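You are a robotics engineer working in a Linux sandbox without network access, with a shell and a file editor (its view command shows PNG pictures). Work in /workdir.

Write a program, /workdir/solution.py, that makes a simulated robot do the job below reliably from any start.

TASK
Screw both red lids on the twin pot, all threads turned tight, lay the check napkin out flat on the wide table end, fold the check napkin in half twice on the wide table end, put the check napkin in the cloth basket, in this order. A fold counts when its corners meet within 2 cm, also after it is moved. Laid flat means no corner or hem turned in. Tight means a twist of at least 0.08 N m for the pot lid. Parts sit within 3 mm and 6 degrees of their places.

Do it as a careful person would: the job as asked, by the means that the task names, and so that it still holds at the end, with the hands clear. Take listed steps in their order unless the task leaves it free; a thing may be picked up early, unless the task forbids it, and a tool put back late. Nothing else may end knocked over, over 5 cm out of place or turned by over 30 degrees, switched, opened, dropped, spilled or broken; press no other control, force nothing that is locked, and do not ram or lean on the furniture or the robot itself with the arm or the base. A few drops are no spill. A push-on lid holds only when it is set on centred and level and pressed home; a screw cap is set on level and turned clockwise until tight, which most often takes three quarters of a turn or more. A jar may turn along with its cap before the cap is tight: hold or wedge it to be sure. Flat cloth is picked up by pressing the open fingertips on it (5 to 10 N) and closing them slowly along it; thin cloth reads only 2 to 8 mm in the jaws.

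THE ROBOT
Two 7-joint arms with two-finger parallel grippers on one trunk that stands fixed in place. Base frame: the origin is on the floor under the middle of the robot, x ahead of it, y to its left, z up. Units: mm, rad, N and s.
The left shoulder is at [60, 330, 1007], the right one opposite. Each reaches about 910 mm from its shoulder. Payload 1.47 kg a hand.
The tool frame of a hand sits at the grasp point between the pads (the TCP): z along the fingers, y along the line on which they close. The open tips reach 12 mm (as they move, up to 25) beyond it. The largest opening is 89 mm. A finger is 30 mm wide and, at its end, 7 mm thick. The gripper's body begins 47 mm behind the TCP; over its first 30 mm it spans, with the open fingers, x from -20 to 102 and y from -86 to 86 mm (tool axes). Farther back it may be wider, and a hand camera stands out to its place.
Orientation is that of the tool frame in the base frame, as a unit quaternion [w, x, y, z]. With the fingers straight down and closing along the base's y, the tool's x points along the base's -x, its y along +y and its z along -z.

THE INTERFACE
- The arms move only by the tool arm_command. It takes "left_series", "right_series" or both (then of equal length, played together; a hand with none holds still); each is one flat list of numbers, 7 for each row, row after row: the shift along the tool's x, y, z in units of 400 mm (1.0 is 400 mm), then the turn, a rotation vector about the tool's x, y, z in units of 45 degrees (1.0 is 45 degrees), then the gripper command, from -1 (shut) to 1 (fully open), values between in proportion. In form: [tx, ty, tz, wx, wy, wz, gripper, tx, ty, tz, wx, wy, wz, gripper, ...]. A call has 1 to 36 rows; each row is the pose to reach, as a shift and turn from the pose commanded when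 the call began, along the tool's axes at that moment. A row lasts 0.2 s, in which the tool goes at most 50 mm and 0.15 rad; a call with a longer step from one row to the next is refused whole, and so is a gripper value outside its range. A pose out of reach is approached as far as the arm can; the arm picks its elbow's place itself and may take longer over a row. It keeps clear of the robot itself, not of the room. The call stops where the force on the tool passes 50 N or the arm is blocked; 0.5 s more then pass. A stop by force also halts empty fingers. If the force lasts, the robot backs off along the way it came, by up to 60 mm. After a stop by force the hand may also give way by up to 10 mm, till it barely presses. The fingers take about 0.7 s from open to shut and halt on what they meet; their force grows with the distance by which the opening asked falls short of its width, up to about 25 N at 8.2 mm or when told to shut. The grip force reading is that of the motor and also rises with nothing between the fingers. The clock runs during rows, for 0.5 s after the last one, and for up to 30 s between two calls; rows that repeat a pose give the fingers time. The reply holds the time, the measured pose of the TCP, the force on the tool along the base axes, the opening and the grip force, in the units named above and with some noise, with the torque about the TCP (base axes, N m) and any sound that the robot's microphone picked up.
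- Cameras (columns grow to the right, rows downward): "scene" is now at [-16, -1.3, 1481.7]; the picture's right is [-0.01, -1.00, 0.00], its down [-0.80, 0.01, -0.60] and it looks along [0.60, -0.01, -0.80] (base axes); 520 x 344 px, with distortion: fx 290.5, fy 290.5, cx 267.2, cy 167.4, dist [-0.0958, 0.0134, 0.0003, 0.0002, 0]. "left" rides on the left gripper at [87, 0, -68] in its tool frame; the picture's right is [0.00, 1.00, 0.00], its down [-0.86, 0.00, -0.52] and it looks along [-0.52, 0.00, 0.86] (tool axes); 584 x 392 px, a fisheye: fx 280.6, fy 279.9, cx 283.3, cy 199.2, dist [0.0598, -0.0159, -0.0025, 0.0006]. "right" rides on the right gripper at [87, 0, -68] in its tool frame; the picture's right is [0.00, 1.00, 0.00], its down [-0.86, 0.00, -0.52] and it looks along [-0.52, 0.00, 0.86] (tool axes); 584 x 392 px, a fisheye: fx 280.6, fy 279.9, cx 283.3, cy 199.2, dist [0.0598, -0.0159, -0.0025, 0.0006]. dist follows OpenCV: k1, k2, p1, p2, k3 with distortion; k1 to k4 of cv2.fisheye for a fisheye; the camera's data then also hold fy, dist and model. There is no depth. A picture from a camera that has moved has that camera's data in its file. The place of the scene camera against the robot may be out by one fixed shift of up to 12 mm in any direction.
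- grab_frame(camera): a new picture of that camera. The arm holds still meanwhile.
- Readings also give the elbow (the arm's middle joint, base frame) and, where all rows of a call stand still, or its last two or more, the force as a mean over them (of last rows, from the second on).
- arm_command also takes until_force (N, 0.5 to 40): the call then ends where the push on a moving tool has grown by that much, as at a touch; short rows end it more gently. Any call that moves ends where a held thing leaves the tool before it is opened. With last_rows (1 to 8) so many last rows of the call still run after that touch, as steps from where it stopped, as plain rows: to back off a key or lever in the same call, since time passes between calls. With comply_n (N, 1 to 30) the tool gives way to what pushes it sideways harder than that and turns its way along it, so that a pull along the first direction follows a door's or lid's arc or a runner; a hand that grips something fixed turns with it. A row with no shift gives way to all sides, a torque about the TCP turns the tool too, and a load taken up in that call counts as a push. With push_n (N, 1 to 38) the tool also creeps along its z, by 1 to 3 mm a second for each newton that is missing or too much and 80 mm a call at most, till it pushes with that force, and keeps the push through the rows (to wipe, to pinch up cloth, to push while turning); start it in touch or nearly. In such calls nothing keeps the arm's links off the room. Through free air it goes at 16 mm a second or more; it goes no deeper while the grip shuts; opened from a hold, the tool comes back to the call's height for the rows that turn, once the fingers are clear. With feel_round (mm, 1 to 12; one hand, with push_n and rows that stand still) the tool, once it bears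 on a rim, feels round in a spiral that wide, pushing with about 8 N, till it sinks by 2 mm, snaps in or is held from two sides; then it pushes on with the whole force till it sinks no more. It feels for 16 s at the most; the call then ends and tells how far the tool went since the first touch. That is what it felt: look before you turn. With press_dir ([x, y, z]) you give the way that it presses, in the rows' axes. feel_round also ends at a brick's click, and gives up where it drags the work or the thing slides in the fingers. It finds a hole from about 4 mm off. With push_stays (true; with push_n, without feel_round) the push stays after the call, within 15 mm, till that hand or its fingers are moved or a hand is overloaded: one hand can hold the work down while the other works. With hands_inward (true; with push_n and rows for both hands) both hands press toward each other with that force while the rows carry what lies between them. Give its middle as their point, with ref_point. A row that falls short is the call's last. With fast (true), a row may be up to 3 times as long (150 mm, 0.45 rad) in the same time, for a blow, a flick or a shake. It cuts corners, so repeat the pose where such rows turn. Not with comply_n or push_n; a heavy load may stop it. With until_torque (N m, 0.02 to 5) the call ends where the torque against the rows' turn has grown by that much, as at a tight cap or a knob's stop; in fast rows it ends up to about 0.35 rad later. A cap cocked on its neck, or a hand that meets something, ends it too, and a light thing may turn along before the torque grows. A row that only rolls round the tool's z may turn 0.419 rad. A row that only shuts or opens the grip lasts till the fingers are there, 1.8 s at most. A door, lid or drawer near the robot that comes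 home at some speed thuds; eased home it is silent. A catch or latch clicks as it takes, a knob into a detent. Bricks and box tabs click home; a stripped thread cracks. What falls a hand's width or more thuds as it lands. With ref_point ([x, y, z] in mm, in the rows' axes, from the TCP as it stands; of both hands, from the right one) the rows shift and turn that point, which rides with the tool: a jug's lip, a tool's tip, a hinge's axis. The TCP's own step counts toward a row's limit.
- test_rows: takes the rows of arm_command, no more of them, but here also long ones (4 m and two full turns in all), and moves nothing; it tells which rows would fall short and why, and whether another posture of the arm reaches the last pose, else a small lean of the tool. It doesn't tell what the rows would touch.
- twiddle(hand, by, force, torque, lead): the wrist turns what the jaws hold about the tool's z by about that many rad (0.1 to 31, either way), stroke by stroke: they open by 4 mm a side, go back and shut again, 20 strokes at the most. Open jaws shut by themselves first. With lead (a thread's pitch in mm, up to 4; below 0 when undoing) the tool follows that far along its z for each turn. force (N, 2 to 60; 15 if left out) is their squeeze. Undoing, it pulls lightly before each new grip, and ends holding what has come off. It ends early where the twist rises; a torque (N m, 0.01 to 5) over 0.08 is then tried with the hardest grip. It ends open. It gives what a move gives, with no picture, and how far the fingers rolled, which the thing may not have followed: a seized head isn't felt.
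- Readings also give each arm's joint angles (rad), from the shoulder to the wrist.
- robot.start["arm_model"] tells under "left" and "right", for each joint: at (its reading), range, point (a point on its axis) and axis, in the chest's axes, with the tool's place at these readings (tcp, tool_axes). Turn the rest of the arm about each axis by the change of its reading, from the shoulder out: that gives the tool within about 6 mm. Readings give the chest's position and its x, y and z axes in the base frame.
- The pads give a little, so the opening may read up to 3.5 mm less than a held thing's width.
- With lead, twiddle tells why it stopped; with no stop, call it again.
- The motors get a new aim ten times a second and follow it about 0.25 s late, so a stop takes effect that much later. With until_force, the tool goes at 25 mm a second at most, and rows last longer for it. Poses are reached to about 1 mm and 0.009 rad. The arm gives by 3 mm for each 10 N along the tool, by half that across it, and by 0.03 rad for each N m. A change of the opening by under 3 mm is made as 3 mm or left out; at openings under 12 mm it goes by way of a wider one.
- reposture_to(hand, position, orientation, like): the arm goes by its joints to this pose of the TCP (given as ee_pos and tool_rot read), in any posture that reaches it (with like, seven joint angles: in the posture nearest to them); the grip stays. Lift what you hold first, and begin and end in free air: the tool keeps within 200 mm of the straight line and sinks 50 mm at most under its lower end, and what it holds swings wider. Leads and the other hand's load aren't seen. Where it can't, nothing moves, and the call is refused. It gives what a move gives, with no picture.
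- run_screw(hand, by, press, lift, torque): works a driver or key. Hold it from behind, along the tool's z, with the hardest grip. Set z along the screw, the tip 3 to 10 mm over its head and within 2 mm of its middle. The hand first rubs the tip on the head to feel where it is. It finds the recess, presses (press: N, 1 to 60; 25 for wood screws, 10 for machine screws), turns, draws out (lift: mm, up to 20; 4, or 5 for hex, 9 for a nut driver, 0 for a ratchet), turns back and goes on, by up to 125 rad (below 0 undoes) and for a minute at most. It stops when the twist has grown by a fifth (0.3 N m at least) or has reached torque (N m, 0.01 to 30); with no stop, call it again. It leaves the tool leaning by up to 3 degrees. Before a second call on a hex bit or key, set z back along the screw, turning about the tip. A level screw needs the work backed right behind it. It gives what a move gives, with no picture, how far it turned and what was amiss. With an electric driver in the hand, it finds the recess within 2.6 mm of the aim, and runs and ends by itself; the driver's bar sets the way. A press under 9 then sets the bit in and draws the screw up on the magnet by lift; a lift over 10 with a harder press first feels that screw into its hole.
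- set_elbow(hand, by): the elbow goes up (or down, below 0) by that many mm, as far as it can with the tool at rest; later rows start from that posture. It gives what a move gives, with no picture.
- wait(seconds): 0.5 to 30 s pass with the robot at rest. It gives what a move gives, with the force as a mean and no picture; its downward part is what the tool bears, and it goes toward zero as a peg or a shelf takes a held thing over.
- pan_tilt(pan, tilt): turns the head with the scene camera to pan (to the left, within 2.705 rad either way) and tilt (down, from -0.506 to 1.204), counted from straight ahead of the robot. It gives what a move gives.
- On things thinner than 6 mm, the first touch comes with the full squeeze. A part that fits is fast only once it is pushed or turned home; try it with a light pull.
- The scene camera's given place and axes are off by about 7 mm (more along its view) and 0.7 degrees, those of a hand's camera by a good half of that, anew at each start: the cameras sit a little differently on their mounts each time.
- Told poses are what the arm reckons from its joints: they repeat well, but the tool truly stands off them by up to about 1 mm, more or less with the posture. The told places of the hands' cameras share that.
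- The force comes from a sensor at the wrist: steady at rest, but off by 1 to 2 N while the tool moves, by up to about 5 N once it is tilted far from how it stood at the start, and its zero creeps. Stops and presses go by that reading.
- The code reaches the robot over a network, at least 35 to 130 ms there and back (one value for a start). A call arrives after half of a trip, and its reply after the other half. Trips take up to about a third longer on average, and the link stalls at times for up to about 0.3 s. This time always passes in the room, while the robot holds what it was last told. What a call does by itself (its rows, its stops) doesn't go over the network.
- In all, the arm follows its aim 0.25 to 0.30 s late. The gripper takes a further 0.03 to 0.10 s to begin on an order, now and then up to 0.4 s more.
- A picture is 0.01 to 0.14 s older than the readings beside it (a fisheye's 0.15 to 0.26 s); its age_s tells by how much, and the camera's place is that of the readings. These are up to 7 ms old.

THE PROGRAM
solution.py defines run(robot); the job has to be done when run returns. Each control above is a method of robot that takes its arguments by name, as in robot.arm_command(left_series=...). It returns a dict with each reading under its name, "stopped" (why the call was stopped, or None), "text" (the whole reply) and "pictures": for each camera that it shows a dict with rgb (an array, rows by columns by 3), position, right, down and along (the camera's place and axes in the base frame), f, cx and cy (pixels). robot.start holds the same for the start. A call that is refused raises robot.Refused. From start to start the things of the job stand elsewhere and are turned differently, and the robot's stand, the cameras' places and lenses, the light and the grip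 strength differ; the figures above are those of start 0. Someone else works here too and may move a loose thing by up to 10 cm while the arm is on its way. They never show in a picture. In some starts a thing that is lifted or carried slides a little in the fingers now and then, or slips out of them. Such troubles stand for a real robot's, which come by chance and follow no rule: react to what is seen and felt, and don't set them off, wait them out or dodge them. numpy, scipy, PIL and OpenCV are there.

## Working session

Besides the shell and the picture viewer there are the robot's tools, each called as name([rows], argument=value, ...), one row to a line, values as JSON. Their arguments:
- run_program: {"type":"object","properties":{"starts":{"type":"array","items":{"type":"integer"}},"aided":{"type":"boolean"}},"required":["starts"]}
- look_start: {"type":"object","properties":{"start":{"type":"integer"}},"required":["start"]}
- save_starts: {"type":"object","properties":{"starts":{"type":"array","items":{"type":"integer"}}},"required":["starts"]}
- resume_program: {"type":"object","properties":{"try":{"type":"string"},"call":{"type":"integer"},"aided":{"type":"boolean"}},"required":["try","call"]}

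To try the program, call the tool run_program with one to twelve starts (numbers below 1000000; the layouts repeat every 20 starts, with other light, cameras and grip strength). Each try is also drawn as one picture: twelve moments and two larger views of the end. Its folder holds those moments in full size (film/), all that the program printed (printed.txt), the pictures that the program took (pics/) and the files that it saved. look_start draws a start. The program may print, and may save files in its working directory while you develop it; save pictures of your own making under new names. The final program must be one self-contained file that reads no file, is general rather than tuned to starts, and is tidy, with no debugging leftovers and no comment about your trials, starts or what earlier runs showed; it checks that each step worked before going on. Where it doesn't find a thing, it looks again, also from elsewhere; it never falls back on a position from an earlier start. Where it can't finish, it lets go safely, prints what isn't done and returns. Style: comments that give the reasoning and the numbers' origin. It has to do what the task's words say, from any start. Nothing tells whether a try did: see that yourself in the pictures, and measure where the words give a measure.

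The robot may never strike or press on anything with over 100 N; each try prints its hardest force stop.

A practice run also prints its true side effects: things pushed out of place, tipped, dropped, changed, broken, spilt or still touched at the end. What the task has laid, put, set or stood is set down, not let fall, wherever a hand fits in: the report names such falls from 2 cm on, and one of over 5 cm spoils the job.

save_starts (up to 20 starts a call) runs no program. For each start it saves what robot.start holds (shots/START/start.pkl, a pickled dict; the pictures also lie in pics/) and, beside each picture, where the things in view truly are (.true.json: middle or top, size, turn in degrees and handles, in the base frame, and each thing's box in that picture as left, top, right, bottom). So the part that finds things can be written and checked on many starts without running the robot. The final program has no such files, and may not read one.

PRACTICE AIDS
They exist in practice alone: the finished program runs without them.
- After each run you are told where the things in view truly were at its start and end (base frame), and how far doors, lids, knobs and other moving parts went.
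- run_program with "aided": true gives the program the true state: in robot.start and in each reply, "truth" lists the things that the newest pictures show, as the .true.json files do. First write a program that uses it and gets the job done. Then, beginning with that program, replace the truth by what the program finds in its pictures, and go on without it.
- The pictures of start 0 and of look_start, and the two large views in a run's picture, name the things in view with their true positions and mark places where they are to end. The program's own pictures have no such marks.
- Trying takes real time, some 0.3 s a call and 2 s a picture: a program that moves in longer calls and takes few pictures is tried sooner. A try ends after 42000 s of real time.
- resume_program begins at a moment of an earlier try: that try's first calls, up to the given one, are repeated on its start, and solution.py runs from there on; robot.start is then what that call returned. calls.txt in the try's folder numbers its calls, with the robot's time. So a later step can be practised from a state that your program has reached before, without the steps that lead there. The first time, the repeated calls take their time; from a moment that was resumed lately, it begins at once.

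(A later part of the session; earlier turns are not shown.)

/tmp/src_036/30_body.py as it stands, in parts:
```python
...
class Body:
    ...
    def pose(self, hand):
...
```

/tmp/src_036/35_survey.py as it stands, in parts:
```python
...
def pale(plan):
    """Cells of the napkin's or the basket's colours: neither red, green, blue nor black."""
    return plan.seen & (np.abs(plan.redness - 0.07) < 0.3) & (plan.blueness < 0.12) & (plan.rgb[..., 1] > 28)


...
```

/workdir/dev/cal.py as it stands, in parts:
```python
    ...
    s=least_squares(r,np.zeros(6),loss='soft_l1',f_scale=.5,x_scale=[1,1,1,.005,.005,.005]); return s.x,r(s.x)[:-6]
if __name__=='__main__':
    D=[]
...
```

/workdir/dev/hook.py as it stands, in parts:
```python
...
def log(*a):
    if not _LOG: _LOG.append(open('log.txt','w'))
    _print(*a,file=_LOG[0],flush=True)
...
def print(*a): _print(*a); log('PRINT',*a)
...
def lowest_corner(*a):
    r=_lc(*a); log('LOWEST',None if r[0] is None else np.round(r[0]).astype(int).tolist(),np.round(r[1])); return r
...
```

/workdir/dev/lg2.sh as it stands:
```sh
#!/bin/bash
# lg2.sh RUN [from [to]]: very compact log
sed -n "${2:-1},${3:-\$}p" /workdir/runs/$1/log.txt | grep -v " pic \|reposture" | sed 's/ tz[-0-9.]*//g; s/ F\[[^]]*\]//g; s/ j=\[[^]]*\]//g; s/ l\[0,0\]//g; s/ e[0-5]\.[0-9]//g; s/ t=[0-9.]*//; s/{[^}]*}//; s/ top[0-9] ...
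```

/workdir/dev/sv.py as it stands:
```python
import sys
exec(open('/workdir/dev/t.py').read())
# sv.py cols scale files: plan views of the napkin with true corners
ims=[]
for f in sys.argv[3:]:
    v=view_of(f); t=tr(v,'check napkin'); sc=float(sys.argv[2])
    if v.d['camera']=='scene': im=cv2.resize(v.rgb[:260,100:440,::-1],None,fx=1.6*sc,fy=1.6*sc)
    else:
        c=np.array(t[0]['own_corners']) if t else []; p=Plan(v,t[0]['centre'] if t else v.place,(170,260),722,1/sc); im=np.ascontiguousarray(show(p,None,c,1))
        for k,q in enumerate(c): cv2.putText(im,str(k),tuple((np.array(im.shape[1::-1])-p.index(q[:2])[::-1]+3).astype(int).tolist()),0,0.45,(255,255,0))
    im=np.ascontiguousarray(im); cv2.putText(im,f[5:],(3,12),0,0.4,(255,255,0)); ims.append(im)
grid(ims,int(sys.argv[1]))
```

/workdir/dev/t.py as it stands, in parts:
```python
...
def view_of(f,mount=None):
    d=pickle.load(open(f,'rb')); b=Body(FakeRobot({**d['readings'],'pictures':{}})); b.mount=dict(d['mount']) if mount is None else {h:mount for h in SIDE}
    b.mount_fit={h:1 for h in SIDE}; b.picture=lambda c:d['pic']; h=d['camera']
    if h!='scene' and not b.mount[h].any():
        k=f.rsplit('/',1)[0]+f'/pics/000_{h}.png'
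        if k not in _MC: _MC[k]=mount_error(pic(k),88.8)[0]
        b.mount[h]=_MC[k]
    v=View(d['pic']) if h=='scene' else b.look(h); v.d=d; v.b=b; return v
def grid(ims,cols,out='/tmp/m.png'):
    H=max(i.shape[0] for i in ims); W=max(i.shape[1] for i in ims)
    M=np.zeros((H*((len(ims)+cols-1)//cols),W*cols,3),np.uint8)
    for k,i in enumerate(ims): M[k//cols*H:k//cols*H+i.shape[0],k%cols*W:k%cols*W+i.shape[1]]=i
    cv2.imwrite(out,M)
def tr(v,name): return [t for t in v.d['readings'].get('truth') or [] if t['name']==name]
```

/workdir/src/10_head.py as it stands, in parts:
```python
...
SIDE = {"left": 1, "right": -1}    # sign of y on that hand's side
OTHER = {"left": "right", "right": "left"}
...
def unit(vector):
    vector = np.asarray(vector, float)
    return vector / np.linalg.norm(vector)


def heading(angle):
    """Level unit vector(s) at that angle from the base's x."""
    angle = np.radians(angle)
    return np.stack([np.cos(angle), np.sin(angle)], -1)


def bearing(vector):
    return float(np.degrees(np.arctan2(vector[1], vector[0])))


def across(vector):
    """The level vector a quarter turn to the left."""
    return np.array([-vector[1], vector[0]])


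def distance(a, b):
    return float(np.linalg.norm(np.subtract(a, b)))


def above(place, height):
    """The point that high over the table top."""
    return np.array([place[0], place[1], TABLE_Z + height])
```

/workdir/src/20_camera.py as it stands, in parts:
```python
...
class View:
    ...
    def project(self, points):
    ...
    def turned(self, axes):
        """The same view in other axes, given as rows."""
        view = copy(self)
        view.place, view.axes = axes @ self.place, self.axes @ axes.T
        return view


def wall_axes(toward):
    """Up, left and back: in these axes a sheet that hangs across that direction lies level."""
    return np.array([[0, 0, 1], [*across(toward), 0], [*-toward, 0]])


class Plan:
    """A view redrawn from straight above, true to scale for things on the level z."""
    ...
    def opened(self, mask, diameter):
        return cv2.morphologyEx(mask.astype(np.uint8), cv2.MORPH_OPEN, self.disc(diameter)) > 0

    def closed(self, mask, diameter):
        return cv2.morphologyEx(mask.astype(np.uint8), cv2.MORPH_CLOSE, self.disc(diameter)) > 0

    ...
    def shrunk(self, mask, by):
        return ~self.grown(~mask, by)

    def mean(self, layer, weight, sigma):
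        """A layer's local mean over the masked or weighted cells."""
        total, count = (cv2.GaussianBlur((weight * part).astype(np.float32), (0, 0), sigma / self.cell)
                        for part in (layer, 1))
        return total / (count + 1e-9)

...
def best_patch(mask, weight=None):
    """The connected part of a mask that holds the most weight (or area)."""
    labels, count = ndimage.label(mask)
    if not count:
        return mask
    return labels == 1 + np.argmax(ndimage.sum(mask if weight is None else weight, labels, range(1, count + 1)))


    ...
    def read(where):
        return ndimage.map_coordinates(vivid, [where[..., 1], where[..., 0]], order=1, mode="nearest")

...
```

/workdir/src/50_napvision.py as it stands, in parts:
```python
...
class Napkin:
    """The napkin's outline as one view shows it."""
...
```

View /tmp/m.png

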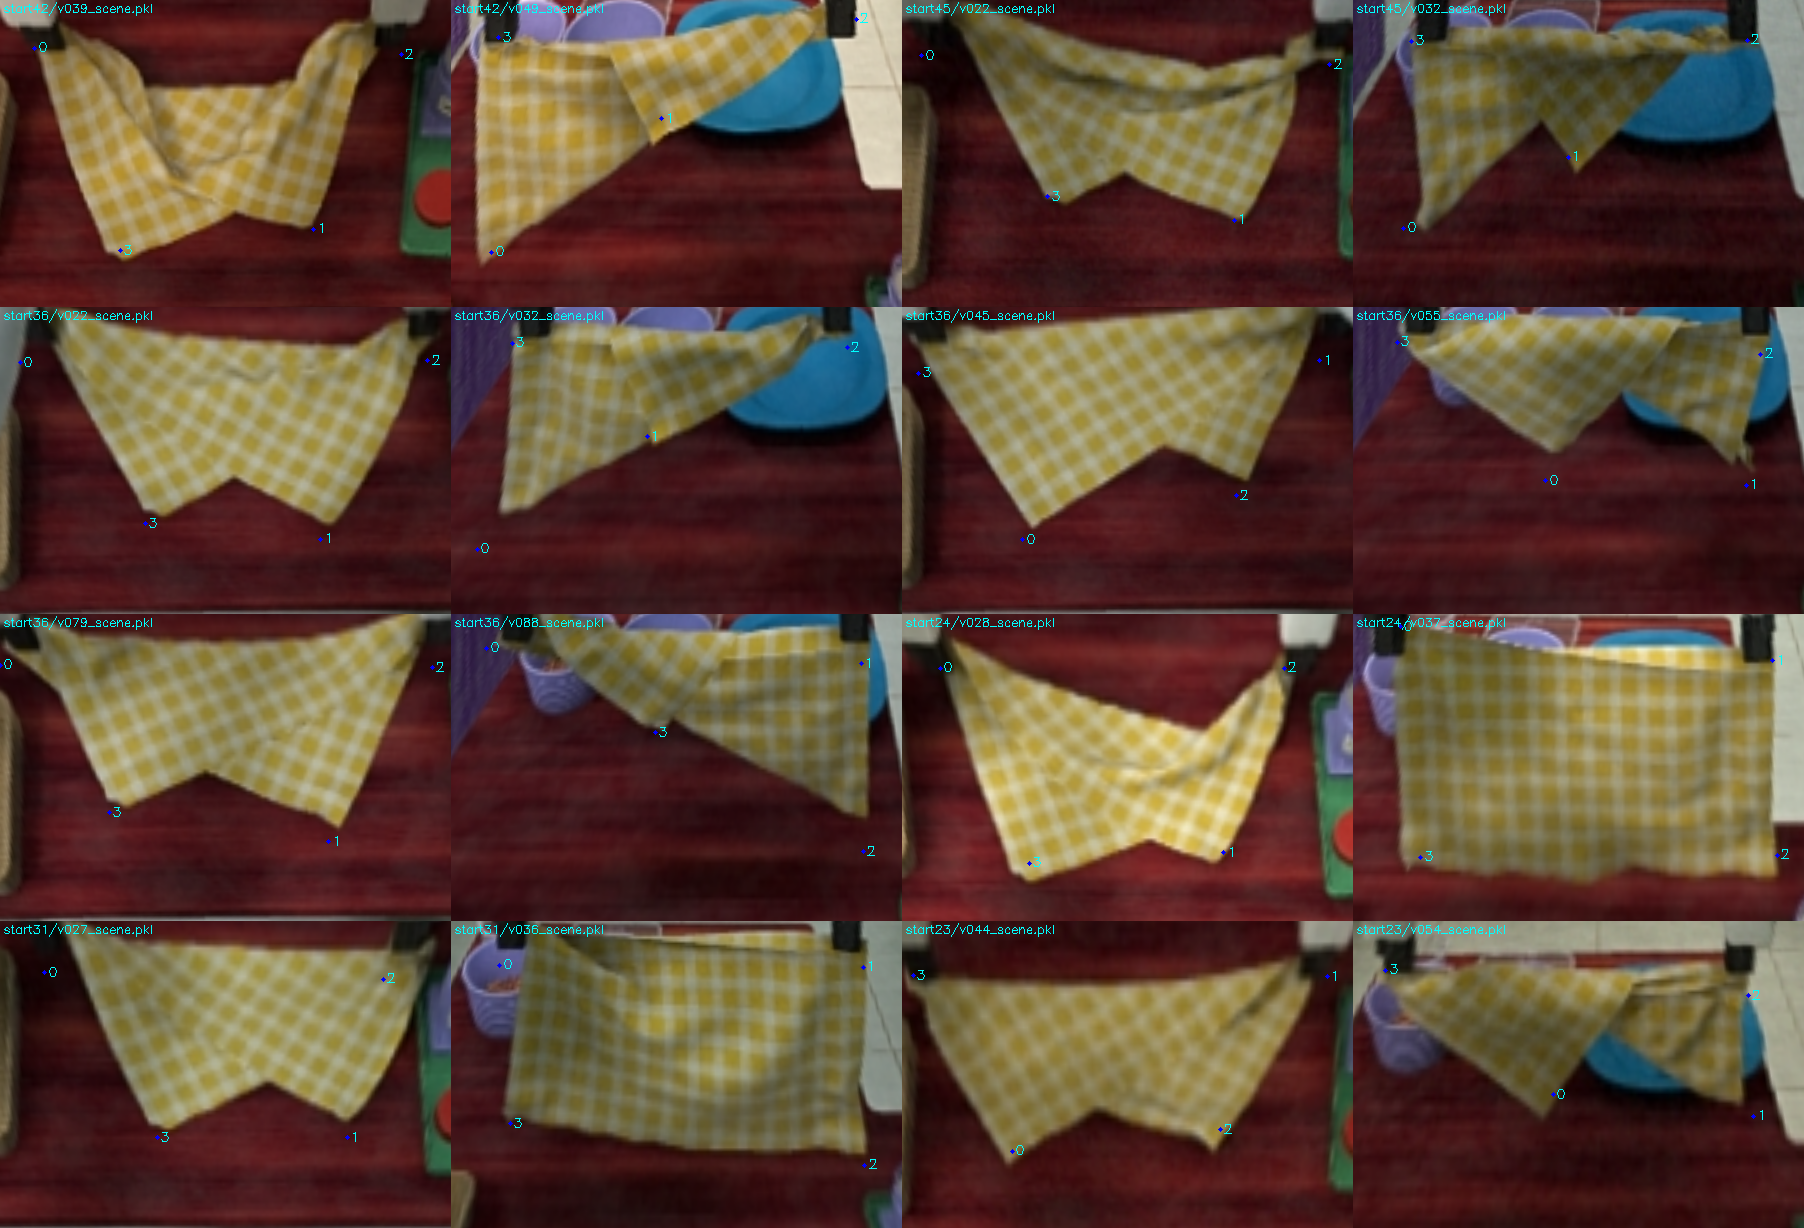

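```bash
cd /workdir; cat > /tmp/y.py <<'EOF'
exec(open('/workdir/dev/t.py').read())
lab={'42/v039':'right','45/v022':'right','45/v066':'?','45/v100':'right','36/v022':'right','36/v045':'left','36/v079':'left','20/v027':'right','20/v068':'left','23/v021':'right','23/v044':'left','23/v078':'right','23/v123':'right','24/v028':'right','31/v027':'right','41/v021':'?'}
def stripes(n,place,direction,sig=24):
    p=n.plan; w=np.exp(-((p.xy-place)**2).sum(-1)/(2*sig**2))*p.shrunk(n.mask,4)
    s=(p.blueness-p.mean(p.blueness,n.mask,12))*w
    return sum(abs((s*np.exp(2j*np.pi*(p.xy@d)/27.3)).sum())**2 for d in (direction,across(direction)))/w.sum()**2
for k,l in lab.items():
    v=view_of(f'runs/037_start{k}_scene.pkl'); grips={h:v.b.pose(h).tip[:2] for h in SIDE}; middle=np.mean(list(grips.values()),0)
    n=Napkin(v,middle-[125,0],(190,290))
    def fc(hand):
        pts=n.outline[SIDE[hand]*(n.outline[:,1]-middle[1])>15]; return pts[sum(np.linalg.norm(pts-g,axis=1) for g in grips.values()).argmax()]
    c={h:fc(h) for h in SIDE}; line=unit(c['left']-c['right']); 
    rel=n.outline-c['right']; a=rel@line; d=-rel@across(line); ok=(a>25)&(a<distance(*c.values())-25)&(d<75)
    notch=n.outline[ok][d[ok].argmax()]
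    out=[]
    for off in (35,55):
        s={h:stripes(n,notch+[off,0],unit(notch-c[h])) for h in SIDE}; s2={h:stripes(n,notch+[off,0],heading(-60*SIDE[h])) for h in SIDE}
        out+= [np.log(s['left']/s['right']),np.log(s2['left']/s2['right'])]
    t=np.array(tr(v,'check napkin')[0]['own_corners'])
    print(k,l,np.round(out,1),[round(bearing(notch-c[h])) for h in SIDE],'way',[round(sum(distance(c[h],g) for g in grips.values())) for h in SIDE],'err',[round(np.linalg.norm(t[:,:2]-c[h],axis=1).min()) for h in SIDE], 'mid',round(middle[0]-notch[0]))
EOF
python3 /tmp/y.py; dev/lg2.sh 037_start41 | tail -9; dev/lg2.sh 037_start42 | tail -34 | cut -c1-150
```

```text
42/v039 right [-2.1 -3.  -1.8 -2.8] [-68, 78] way [608, 543] err [8, 10] mid 174
45/v022 right [-3.8 -5.1 -2.8 -3.4] [-66, 69] way [532, 575] err [20, 9] mid 131
45/v066 ? [-0.2 -0.3 -0.2 -0.8] [-78, 42] way [472, 481] err [14, 20] mid 71
45/v100 right [-3.3 -3.2 -5.1 -4.1] [-76, 62] way [524, 606] err [16, 10] mid 125
36/v022 right [-4.8 -4.7 -6.3 -6.6] [-65, 64] way [537, 563] err [20, 22] mid 128
36/v045 left [4.4 3.  5.4 3.9] [-59, 67] way [577, 524] err [22, 22] mid 91
36/v079 left [3.4 4.1 3.8 5.6] [-74, 69] way [549, 582] err [15, 24] mid 115
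20/v027 right [-3.1 -3.6 -4.  -5.2] [-70, 79] way [521, 509] err [12, 18] mid 140
20/v068 left [4.2 4.8 4.2 4.3] [-65, 82] way [566, 499] err [13, 40] mid 141
23/v021 right [-3.3 -3.  -3.7 -3.5] [-63, 63] way [576, 585] err [28, 7] mid 152
23/v044 left [5.5 5.  6.6 6.2] [-60, 73] way [617, 582] err [7, 18] mid 148
23/v078 right [-3.7 -3.7 -3.9 -3.7] [-72, 68] way [602, 590] err [34, 15] mid 159
23/v123 right [-0.7 -3.6 -0.4 -3. ] [-94, 60] way [486, 508] err [11, 23] mid 101
24/v028 right [-3.4 -6.3 -2.  -4.2] [-71, 74] way [632, 590] err [17, 11] mid 188
31/v027 right [-3.5 -3.3 -4.9 -4.6] [-66, 64] way [516, 529] err [15, 23] mid 115
41/v021 ? [-3.3 -5.1 -3.  -5.6] [-76, 72] way [509, 536] err [18, 28] mid 112
#22 L[803,93,17] y90 l[20,0] op45.6 | [[825,120,732],[619,-223,734],[816,-334,726],[655,12,729]] o0.42
#23 L[803,93,77] y90 l[20,0] op45.6 | [[828,119,730],[619,-223,734],[816,-334,726],[655,12,729]] o0.42
#24 L[637,1,152] y180 l[12,0] op88.8 
GOAL left [649, 5] -> [679, 5] 123
#27 L[679,4,5] y123 op31.6 
#28 L[680,3,1] y123 op8.0 | [[822,125,728],[619,-222,734],[816,-334,726],[665,17,729]] o0.41
#29 L[679,23,102] y115 l[4,0] e223.3 op0.0 R[760,-305,119] y270 l[6,0] e178.5 op2.4 stopped in row 4 (left hand): the held thing left the tool; the commanded pose is now the measured one | [[805,124,7
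PRINT SETBACK stopped in row 4 (left hand): the held thing left the tool; the commanded pose is now the measured one
PRINT 80.2 580
#46 L[411,166,1] y128 op7.0 | [[614,272,736],[411,-42,733],[604,-140,757],[395,179,729]] o0.47
#47 L[591,226,289] y94 l[-1,0] op1.5 R[591,-114,293] y270 op1.9 | [[631,262,776],[556,54,878],[590,-128,1031],[576,237,1005]] o0.16
#48 L[590,242,290] y94 e60.1 op1.5 R[590,-131,293] y270 e59.6 op1.9 ASKED | [[590,262,772],[550,71,924],[589,-144,1031],[576,254,1010]] o0.16
HANG 373 l:c3@18 r:c2@22
OPEN False
#50 R[590,-130,293] y270 op88.8 | [[632,248,778],[617,208,785],[605,156,721],[577,252,1000]] o0.12
>> catch_lowest
#51 L[621,56,620] y120 l[38,-19] op1.5 R[350,-440,240] y180 op88.8 | [[668,95,1104],[554,67,887],[705,79,967],[612,55,1324]] o0.13
#52 R[457,-34,202] y245 l[38,80] op88.8 | [[666,98,1104],[562,63,886],[693,86,965],[612,54,1324]] o0.13
#54 R[656,-126,200] y245 l[37,80] op88.8 | [[666,99,1104],[562,61,886],[693,87,965],[612,55,1324]] o0.13
LOWEST [535, 5, 911] 25.0
#56 L[619,57,620] y180 l[38,-18] op1.5 | [[587,98,1099],[599,-9,883],[605,122,962],[615,42,1331]] o0.13
#57 R[457,-34,200] y245 l[37,80] op88.8 | [[597,101,1099],[586,-1,882],[621,125,961],[615,42,1331]] o0.12
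#59 R[656,-127,200] y245 l[37,80] op88.8 | [[602,102,1099],[579,3,883],[628,123,961],[615,42,1331]] o0.13
LOWEST [542, -32, 917] 3.0
#61 R[496,-131,203] y245 l[38,80] op88.8 | [[600,101,1099],[582,1,882],[625,124,961],[615,42,1331]] o0.12
#62 R[553,-9,202] y245 l[37,80] op88.8 | [[600,101,1099],[582,1,883],[625,123,961],[615,42,1331]] o0.12
#63 R[553,-10,202] y245 l[37,80] op0.0 | [[600,101,1099],[581,1,882],[625,123,961],[615,42,1331]] o0.12
#64 R[478,-167,198] y245 l[38,80] op88.4 | [[600,101,1099],[581,2,882],[626,123,961],[615,42,1331]] o0.12
#65 L[620,55,620] y110 l[38,-18] op1.5 | [[673,83,1105],[566,90,887],[695,64,964],[611,56,1325]] o0.13
#66 R[456,-34,199] y245 l[37,80] op88.4 | [[674,80,1105],[570,92,886],[693,58,963],[611,56,1325]] o0.13
#68 R[657,-126,199] y245 l[37,80] op88.4 | [[674,82,1105],[569,90,886],[694,61,963],[611,57,1325]] o0.13
LOWEST [529, 13, 912] 39.0
#70 L[620,56,620] y250 l[38,-19] op1.5 | [[596,0,1113],[682,35,885],[566,23,962],[629,42,1339]] o0.13
#71 R[457,-34,202] y245 l[37,80] op88.4 | [[617,23,1109],[656,18,883],[580,50,956],[630,42,1338]] o0.12
#73 R[656,-128,199] y245 l[37,80] op88.4 | [[616,23,1109],[653,14,884],[581,54,956],[630,42,1338]] o0.12
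LOWEST [555, -45, 946] 36.0
#75 R[508,-144,232] y244 l[38,79] op88.4 | [[617,23,1109],[654,14,883],[581,54,956],[630,42,1338]] o0.12
#76 R[565,-22,231] y245 l[37,80] op88.4 | [[617,23,1109],[654,14,884],[581,54,956],[630,42,1338]] o0.12
#77 R[565,-22,231] y245 l[37,80] op0.0 
#78 R[492,-182,227] y245 l[37,80] op88.8 | [[617,23,1109],[654,15,884],[581,54,956],[630,42,1338]] o0.12
#79 L[620,56,620] y181 l[38,-18] op1.5 | [[598,86,1098],[558,28,883],[636,104,955],[615,41,1331]] o0.12
PRINT SETBACK the hanging napkin's corner can't be caught
PRINT 193.9 1320
```

```bash
cd /workdir; cat > /tmp/z.py <<'EOF'
import sys,re
exec(open('/workdir/dev/t.py').read())
def pairs(run):
    L=open(run+'/log.txt').read().split('\n'); out=[]; pics=[]
    for l in L:
        m=re.match(r'#(\d+) pic (\w+)',l)
        if m: pics.append(f'{run}/v{int(m[1]):03d}_{m[2]}.pkl')
        if l.startswith('LOWEST'): out.append(pics[-2:])
    return out
P=[p for r in sorted(glob.glob('runs/037_*')) for p in pairs(r)]
if __name__=='__main__':
  ims=[]
  for a,b in P:
    vs=[view_of(a),view_of(b)]; h=vs[0].d['camera']; c=np.array(tr(vs[1],'check napkin')[0]['own_corners']); c=c[np.argsort(c[:,2])]
    place=vs[0].b.pose(OTHER[h]).tip[:2]; tw=heading(-65*SIDE[h])
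    x,res=lowest_corner(vs,place,tw); e=wall_axes(tw)@(x-c[0])
    print(a[14:21],np.round(e).astype(int),round(res),(c[:2,2]-720).astype(int),end=' | ')
    if np.abs(e[1:]).max()>24 and len(ims)<16:
        for v in vs:
            im=np.ascontiguousarray(v.rgb[...,::-1]); im[v.clear==0]//=2
            for q,col in ((c[0],(255,0,0)),(c[1],(0,255,0)),(x,(0,0,255))): cv2.circle(im,tuple(v.project(q).astype(int).tolist()),3,col,-1)
            im=cv2.resize(im[:300,40:540],None,fx=.85,fy=.85,interpolation=cv2.INTER_AREA); cv2.putText(im,a[14:21],(3,12),0,0.4,(255,255,0)); ims.append(im)
  grid(ims,4)
EOF
python3 /tmp/z.py
```

```text
20/v018 [12 -6  2] 1 [166 253] | 20/v040 [ 21 -12  21] 15 [211 294] | 20/v045 [15 22 33] 10 [215 301] | 20/v054 [ 9 11 39] 40 [208 290] | 20/v059 [ 10   8 -11] 5 [191 271] | 20/v082 [ 6 17  2] 2 [260 309] | 20/v093 [  4  42 -36] 0 [286 296] | 20/v104 [14 13 32] 8 [269 291] | 23/v012 [10  2 -3] 10 [201 277] | 23/v035 [ 6 -4  0] 0 [171 250] | 23/v058 [14  4 -2] 14 [195 234] | 23/v069 [3 2 8] 9 [200 302] | 23/v091 [ 8  0 21] 23 [216 273] | 23/v096 [13 41 57] 26 [209 266] | 23/v105 [ 8 20 35] 22 [215 274] | 23/v114 [16 36 65] 24 [197 251] | 24/v019 [11 -2 -1] 2 [160 248] | 31/v018 [14 -7  6] 2 [162 249] | 36/v013 [17  0 -1] 4 [210 281] | 36/v036 [10  5  3] 1 [210 286] | 36/v059 [23  9 26] 4 [176 262] | 36/v070 [ 6 -2  3] 1 [206 272] | 36/v093 [10  7  8] 1 [192 259] | 41/v012 [ 24 -12  11] 20 [198 282] | 42/v019 [ 31 -10  11] 18 [162 249] | 42/v030 [6 2 3] 3 [207 293] | 42/v053 [26  0 63] 24 [166 245] | 42/v058 [34 19 47] 3 [163 241] | 42/v067 [27  3 87] 39 [166 243] | 42/v072 [62 64 96] 36 [164 236] | 45/v013 [ 16  11 -13] 13 [192 273] | 45/v036 [-21  23  70] 66 [279 428] | 45/v041 [-25  46 121] 86 [276 424] | 45/v046 [ 7 -1  4] 2 [274 422] | 45/v057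 [ 23 -12  31] 11 [217 303] | 45/v080 [14 -8 12] 9 [231 258] | 45/v091 [19 -3  8] 11 [138 245] | 
```

View /tmp/m.png

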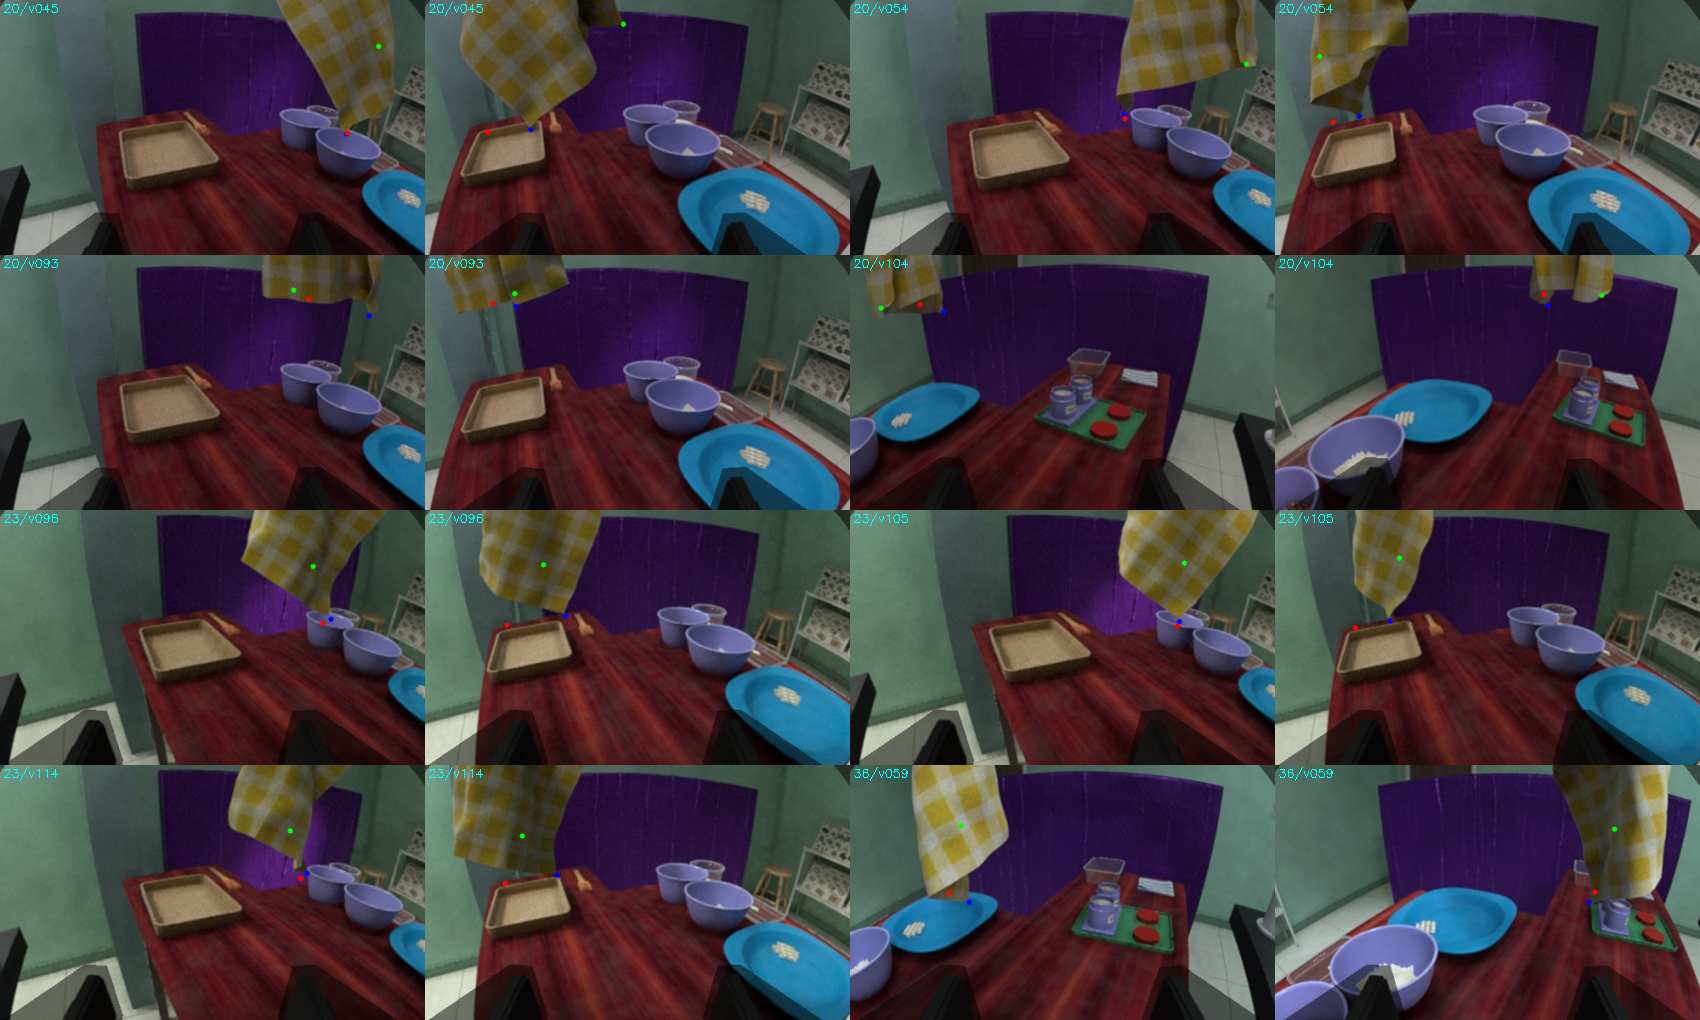

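```bash
cd /workdir; cat > /tmp/y2.py <<'EOF'
__name__='x'; exec(open('/tmp/z.py').read())
def lc(views, place, toward,B,T):
    axes = wall_axes(toward)
    centre, sights = axes @ above(place, 250), []
    for view in views:
        plan = Plan(view.turned(axes), centre, (160, 200), centre[2])
        yellow = plan.opened(pale(plan) & (plan.blueness < -0.4) & (plan.redness > -0.05), 4)
        tint=plan.redness + 0.16 * plan.blueness
        top=yellow&(plan.xy[...,0]>=plan.xy[yellow][:,0].max()-40)
        yellow = plan.opened(yellow&(plan.mean(tint,yellow,1.5)<np.median(tint[top])+T)&(plan.blueness<B),4)
        points = plan.xy[yellow & best_patch(plan.closed(yellow, 16), yellow&top)]
        if len(points) < 200:
            return np.zeros(3), np.inf
        lowest = points[points[:, 0] < points[:, 0].min() + 4].mean(0)
        sights.append(unit(np.array([*lowest, centre[2]]) @ axes - view.place))
    apart = views[1].place - views[0].place
    lengths = np.linalg.lstsq(np.transpose([sights[0], -sights[1]]), apart, rcond=None)[0]
    ends = [view.place + length * sight for view, length, sight in zip(views, lengths, sights)]
    return np.mean(ends, 0), distance(*ends)
D=[]
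for a,b in P:
    vs=[view_of(a),view_of(b)]; h=vs[0].d['camera']; c=np.array(tr(vs[1],'check napkin')[0]['own_corners']); c=c[np.argsort(c[:,2])]
    D.append((a,vs,vs[0].b.pose(OTHER[h]).tip[:2],heading(-65*SIDE[h]),c))
for B,T in ((-0.4,0.045),(-0.4,0.07),(-0.6,0.045),(-0.6,0.07),(-0.7,0.2)):
    E=[];bad=[]
    for a,vs,place,tw,c in D:
        x,res=lc(vs,place,tw,B,T); e=wall_axes(tw)@(x-c[0]); E.append([*e,res])
        if np.abs(e[1:]).max()>22 or e[0]>25 or res>15: bad.append(f'{a[14:21]}{np.round([*e,res]).astype(int).tolist()}'.replace(' ',''))
    E=np.array(E); print(B,T,np.median(E,0),np.percentile(np.abs(E),85,axis=0),*bad)
EOF
python3 /tmp/y2.py
```

```text
-0.4 0.045 [16.27  0.26  1.95  9.11] [38.41 23.72 42.94 23.45] 20/v018[50,-31,30,17] 20/v040[37,-2,41,7] 20/v054[14,3,-3,19] 20/v059[11,2,-23,18] 20/v093[4,46,-39,0] 20/v104[25,-7,109,3] 23/v091[35,-26,-21,53] 23/v114[13,19,-10,17] 31/v018[56,-25,67,23] 36/v059[41,3,19,24] 36/v070[28,5,-11,48] 36/v093[57,-28,79,12] 41/v012[25,-11,10,22] 42/v019[39,-10,7,0] 42/v058[-2,-21,-57,6] 42/v067[29,-10,43,1] 42/v072[25,0,-1,34] 45/v013[26,31,-47,56] 45/v057[52,-7,43,68] 45/v091[34,-6,9,12]
-0.4 0.07 [15.83  0.26  2.54 11.39] [35.52 24.13 41.65 29.64] 20/v018[49,-22,53,30] 20/v040[37,-2,42,6] 20/v059[11,2,-23,18] 20/v093[4,45,-40,0] 20/v104[21,-25,70,13] 23/v091[35,-27,-22,53] 23/v114[13,20,-5,16] 31/v018[53,-27,66,29] 36/v059[38,5,17,29] 36/v070[28,5,-11,49] 36/v093[57,-28,79,12] 41/v012[25,-11,10,22] 42/v019[31,-10,12,18] 42/v067[25,-6,38,2] 42/v072[25,0,0,35] 45/v013[26,31,-47,56] 45/v057[36,-14,42,33] 45/v091[34,-6,9,12]
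-0.6 0.045 [39.64  0.25  1.47 16.02] [85.76 37.16 81.09 51.19] 20/v018[73,-3,80,3] 20/v040[61,-41,92,18] 20/v045[91,27,1,1] 20/v054[74,-9,20,95] 20/v059[13,3,-23,19] 20/v082[22,18,5,24] 20/v093[4,49,-49,1] 20/v104[28,2,101,3] 23/v012[70,6,-7,82] 23/v035[41,-21,-17,77] 23/v058[40,19,-51,24] 23/v069[40,-14,-13,56] 23/v091[40,-27,-27,44] 23/v114[12,19,-14,19] 24/v019[32,-10,21,16] 31/v018[80,-9,103,2] 36/v013[83,8,8,12] 36/v059[122,-4,66,1] 36/v070[76,44,6,6] 36/v093[105,28,129,6] 41/v012[57,-55,82,37] 42/v019[38,-46,-89,59] 42/v030[36,25,-3,25] 42/v053[11,-23,-15,22] 42/v058[88,-28,1,110] 42/v067[30,-11,45,2] 42/v072[26,0,-1,36] 45/v013[114,31,12,14] 45/v057[72,-29,65,36] 45/v080[67,-88,44,14] 45/v091[129,-14,-10,24]
-0.6 0.07 [39.57  0.05  0.55 16.27] [85.71 37.37 83.3  56.6 ] 20/v018[73,-3,80,3] 20/v040[61,-41,92,18] 20/v045[91,27,1,1] 20/v054[73,-9,22,97] 20/v059[13,3,-23,19] 20/v082[22,18,5,24] 20/v093[4,49,-49,1] 20/v104[28,2,101,3] 23/v012[70,6,-7,82] 23/v035[41,-21,-16,78] 23/v058[42,9,-29,16] 23/v069[40,-14,-13,56] 23/v091[40,-27,-27,44] 23/v114[12,19,-13,19] 24/v019[32,-10,21,16] 31/v018[80,-9,103,3] 36/v013[83,8,8,12] 36/v059[122,-4,66,1] 36/v070[76,44,5,6] 36/v093[105,28,129,6] 41/v012[57,-55,82,37] 42/v019[38,-46,-89,59] 42/v030[36,25,-3,25] 42/v053[10,-22,-17,23] 42/v058[88,-29,1,111] 42/v067[29,-11,45,3] 42/v072[26,0,-1,36] 45/v013[114,31,12,14] 45/v057[72,-29,65,36] 45/v080[32,-50,-84,57] 45/v091[129,-14,-10,24]
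-0.7 0.2 [56.27  1.72 17.18 17.  ] [105.33  47.15  89.88  60.46] 20/v018[75,-5,82,3] 20/v040[74,-40,91,7] 20/v045[92,27,1,0] 20/v054[87,-52,71,47] 20/v059[56,50,89,35] 20/v082[44,42,-56,18] 20/v093[-1006,574,221,-9223372036854775808] 20/v104[28,2,101,2] 23/v012[71,6,-8,82] 23/v035[78,-10,41,111] 23/v058[81,13,-10,55] 23/v069[87,-56,63,27] 23/v091[74,-40,-3,43] 23/v114[12,19,-14,19] 24/v019[34,-10,21,17] 31/v018[83,-14,114,1] 36/v013[83,8,8,11] 36/v059[123,-4,66,2] 36/v070[80,35,19,13] 36/v093[77,53,113,72] 41/v012[40,-25,35,27] 42/v019[37,-14,-6,2] 42/v030[41,32,-36,14] 42/v053[10,-24,-18,24] 42/v058[142,-6,-19,17] 42/v067[28,-14,40,3] 42/v072[29,11,-22,64] 45/v013[114,33,17,14] 45/v036[14,2,-2,15] 45/v041[-996,556,319,-9223372036854775808] 45/v057[91,-15,85,3] 45/v080[49,-12,24,55] 45/v091[130,-13,-10,24]/tmp/y2.py:28: RuntimeWarning: invalid value encountered in cast
  if np.abs(e[1:]).max()>22 or e[0]>25 or res>15: bad.append(f'{a[14:21]}{np.round([*e,res]).astype(int).tolist()}'.replace(' ',''))
```

```bash
cd /workdir; dev/lg2.sh 037_start24 | tail -14; dev/lg2.sh 037_start31 | tail -14;  python3 dev/sv.py 2 1.3 $(ls runs/037_start24/v04*_right.pkl runs/037_start31/v04*_right.pkl)
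```

```text
#40 L[352,286,21] y90 op45.9 R[353,-103,20] y94 op45.6 | [[353,282,659],[358,-117,654],[576,-125,738],[576,272,721]] o0.81
#41 L[342,286,81] y90 op45.9 R[343,-104,80] y94 op45.6 | [[368,281,655],[380,-116,652],[575,-125,738],[576,272,721]] o0.75
#42 R[443,93,302] y180 l[20,0] op88.3 L[351,440,240] y180 op88.3 | [[365,281,655],[375,-117,652],[575,-125,738],[576,272,721]] o0.76
gap 444 [378. 100.]
SEEN [[349, 285], [349, -120], [582, -136], [580, 275]] sides [405, 233, 411, 231] gaps [5, 0, 0, 8] area 0.85
>> draw_out
#44 L[556,214,5] y180 op31.6 R[558,-74,5] y180 op31.6 | [[365,282,656],[374,-117,652],[575,-125,738],[576,272,721]] o0.76
#45 L[652,248,1] y180 op31.9 R[652,-47,1] y180 op31.6 | [[400,311,721],[397,-91,726],[669,-102,721],[669,305,721]] o0.99
#46 L[652,248,48] y180 op31.6 R[652,-47,48] y180 op31.6 | [[400,311,721],[397,-91,726],[668,-103,721],[669,305,721]] o0.99
#47 R[443,101,303] y180 l[20,0] op88.7 L[350,441,239] y180 op88.7 
gap 444 [378. 100.]
SEEN [[399, 314], [399, -92], [671, -103], [674, 308]] sides [406, 273, 412, 275] gaps [7, 1, 6, 7] area 1.006
PRINT flat? True 127.1 0.99 [402.0, 493.2, 269.1, 271.3, 480.4, 408.0]
PRINT 127.1 790
#39 L[389,194,20] y90 op46.4 R[391,-173,20] y79 op45.6 | [[422,177,587],[411,-202,639],[613,-191,721],[551,206,721]] o0.61
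#40 L[380,195,80] y90 op46.4 R[381,-173,80] y79 op45.6 | [[411,177,587],[418,-203,639],[613,-191,721],[551,206,721]] o0.63
#41 R[493,12,303] y180 l[20,0] op88.8 L[350,440,240] y180 op88.8 | [[415,176,586],[421,-203,638],[613,-191,721],[551,206,721]] o0.63
gap 446 [430. 22.]
SEEN [[400, 216], [404, -205], [628, -193], [571, 145]] sides [421, 225, 343, 185] gaps [22, 4, 14, 1] area 0.692
>> draw_out
#44 L[558,82,6] y180 op32.4 R[596,-138,5] y180 op32.1 | [[417,176,586],[421,-203,638],[613,-190,721],[551,206,721]] o0.63
#45 L[704,135,1] y180 op32.4 R[706,-92,1] y180 op32.1 | [[432,231,726],[446,-137,727],[722,-145,721],[661,238,720]] o0.91
#46 L[705,138,48] y180 op32.4 R[706,-92,48] y180 op32.1 | [[432,231,726],[446,-137,727],[721,-146,721],[661,238,720]] o0.91
#47 R[495,22,304] y180 l[20,0] op88.8 L[349,439,240] y180 op88.8 
gap 446 [430. 21.]
SEEN [[446, 234], [455, -142], [725, -150], [722, 242]] sides [376, 270, 392, 276] gaps [3, 0, 6, 41] area 0.936
PRINT flat? False 135.2 0.91 [368.3, 475.1, 229.2, 275.2, 432.3, 388.7]
PRINT 135.2 932
```

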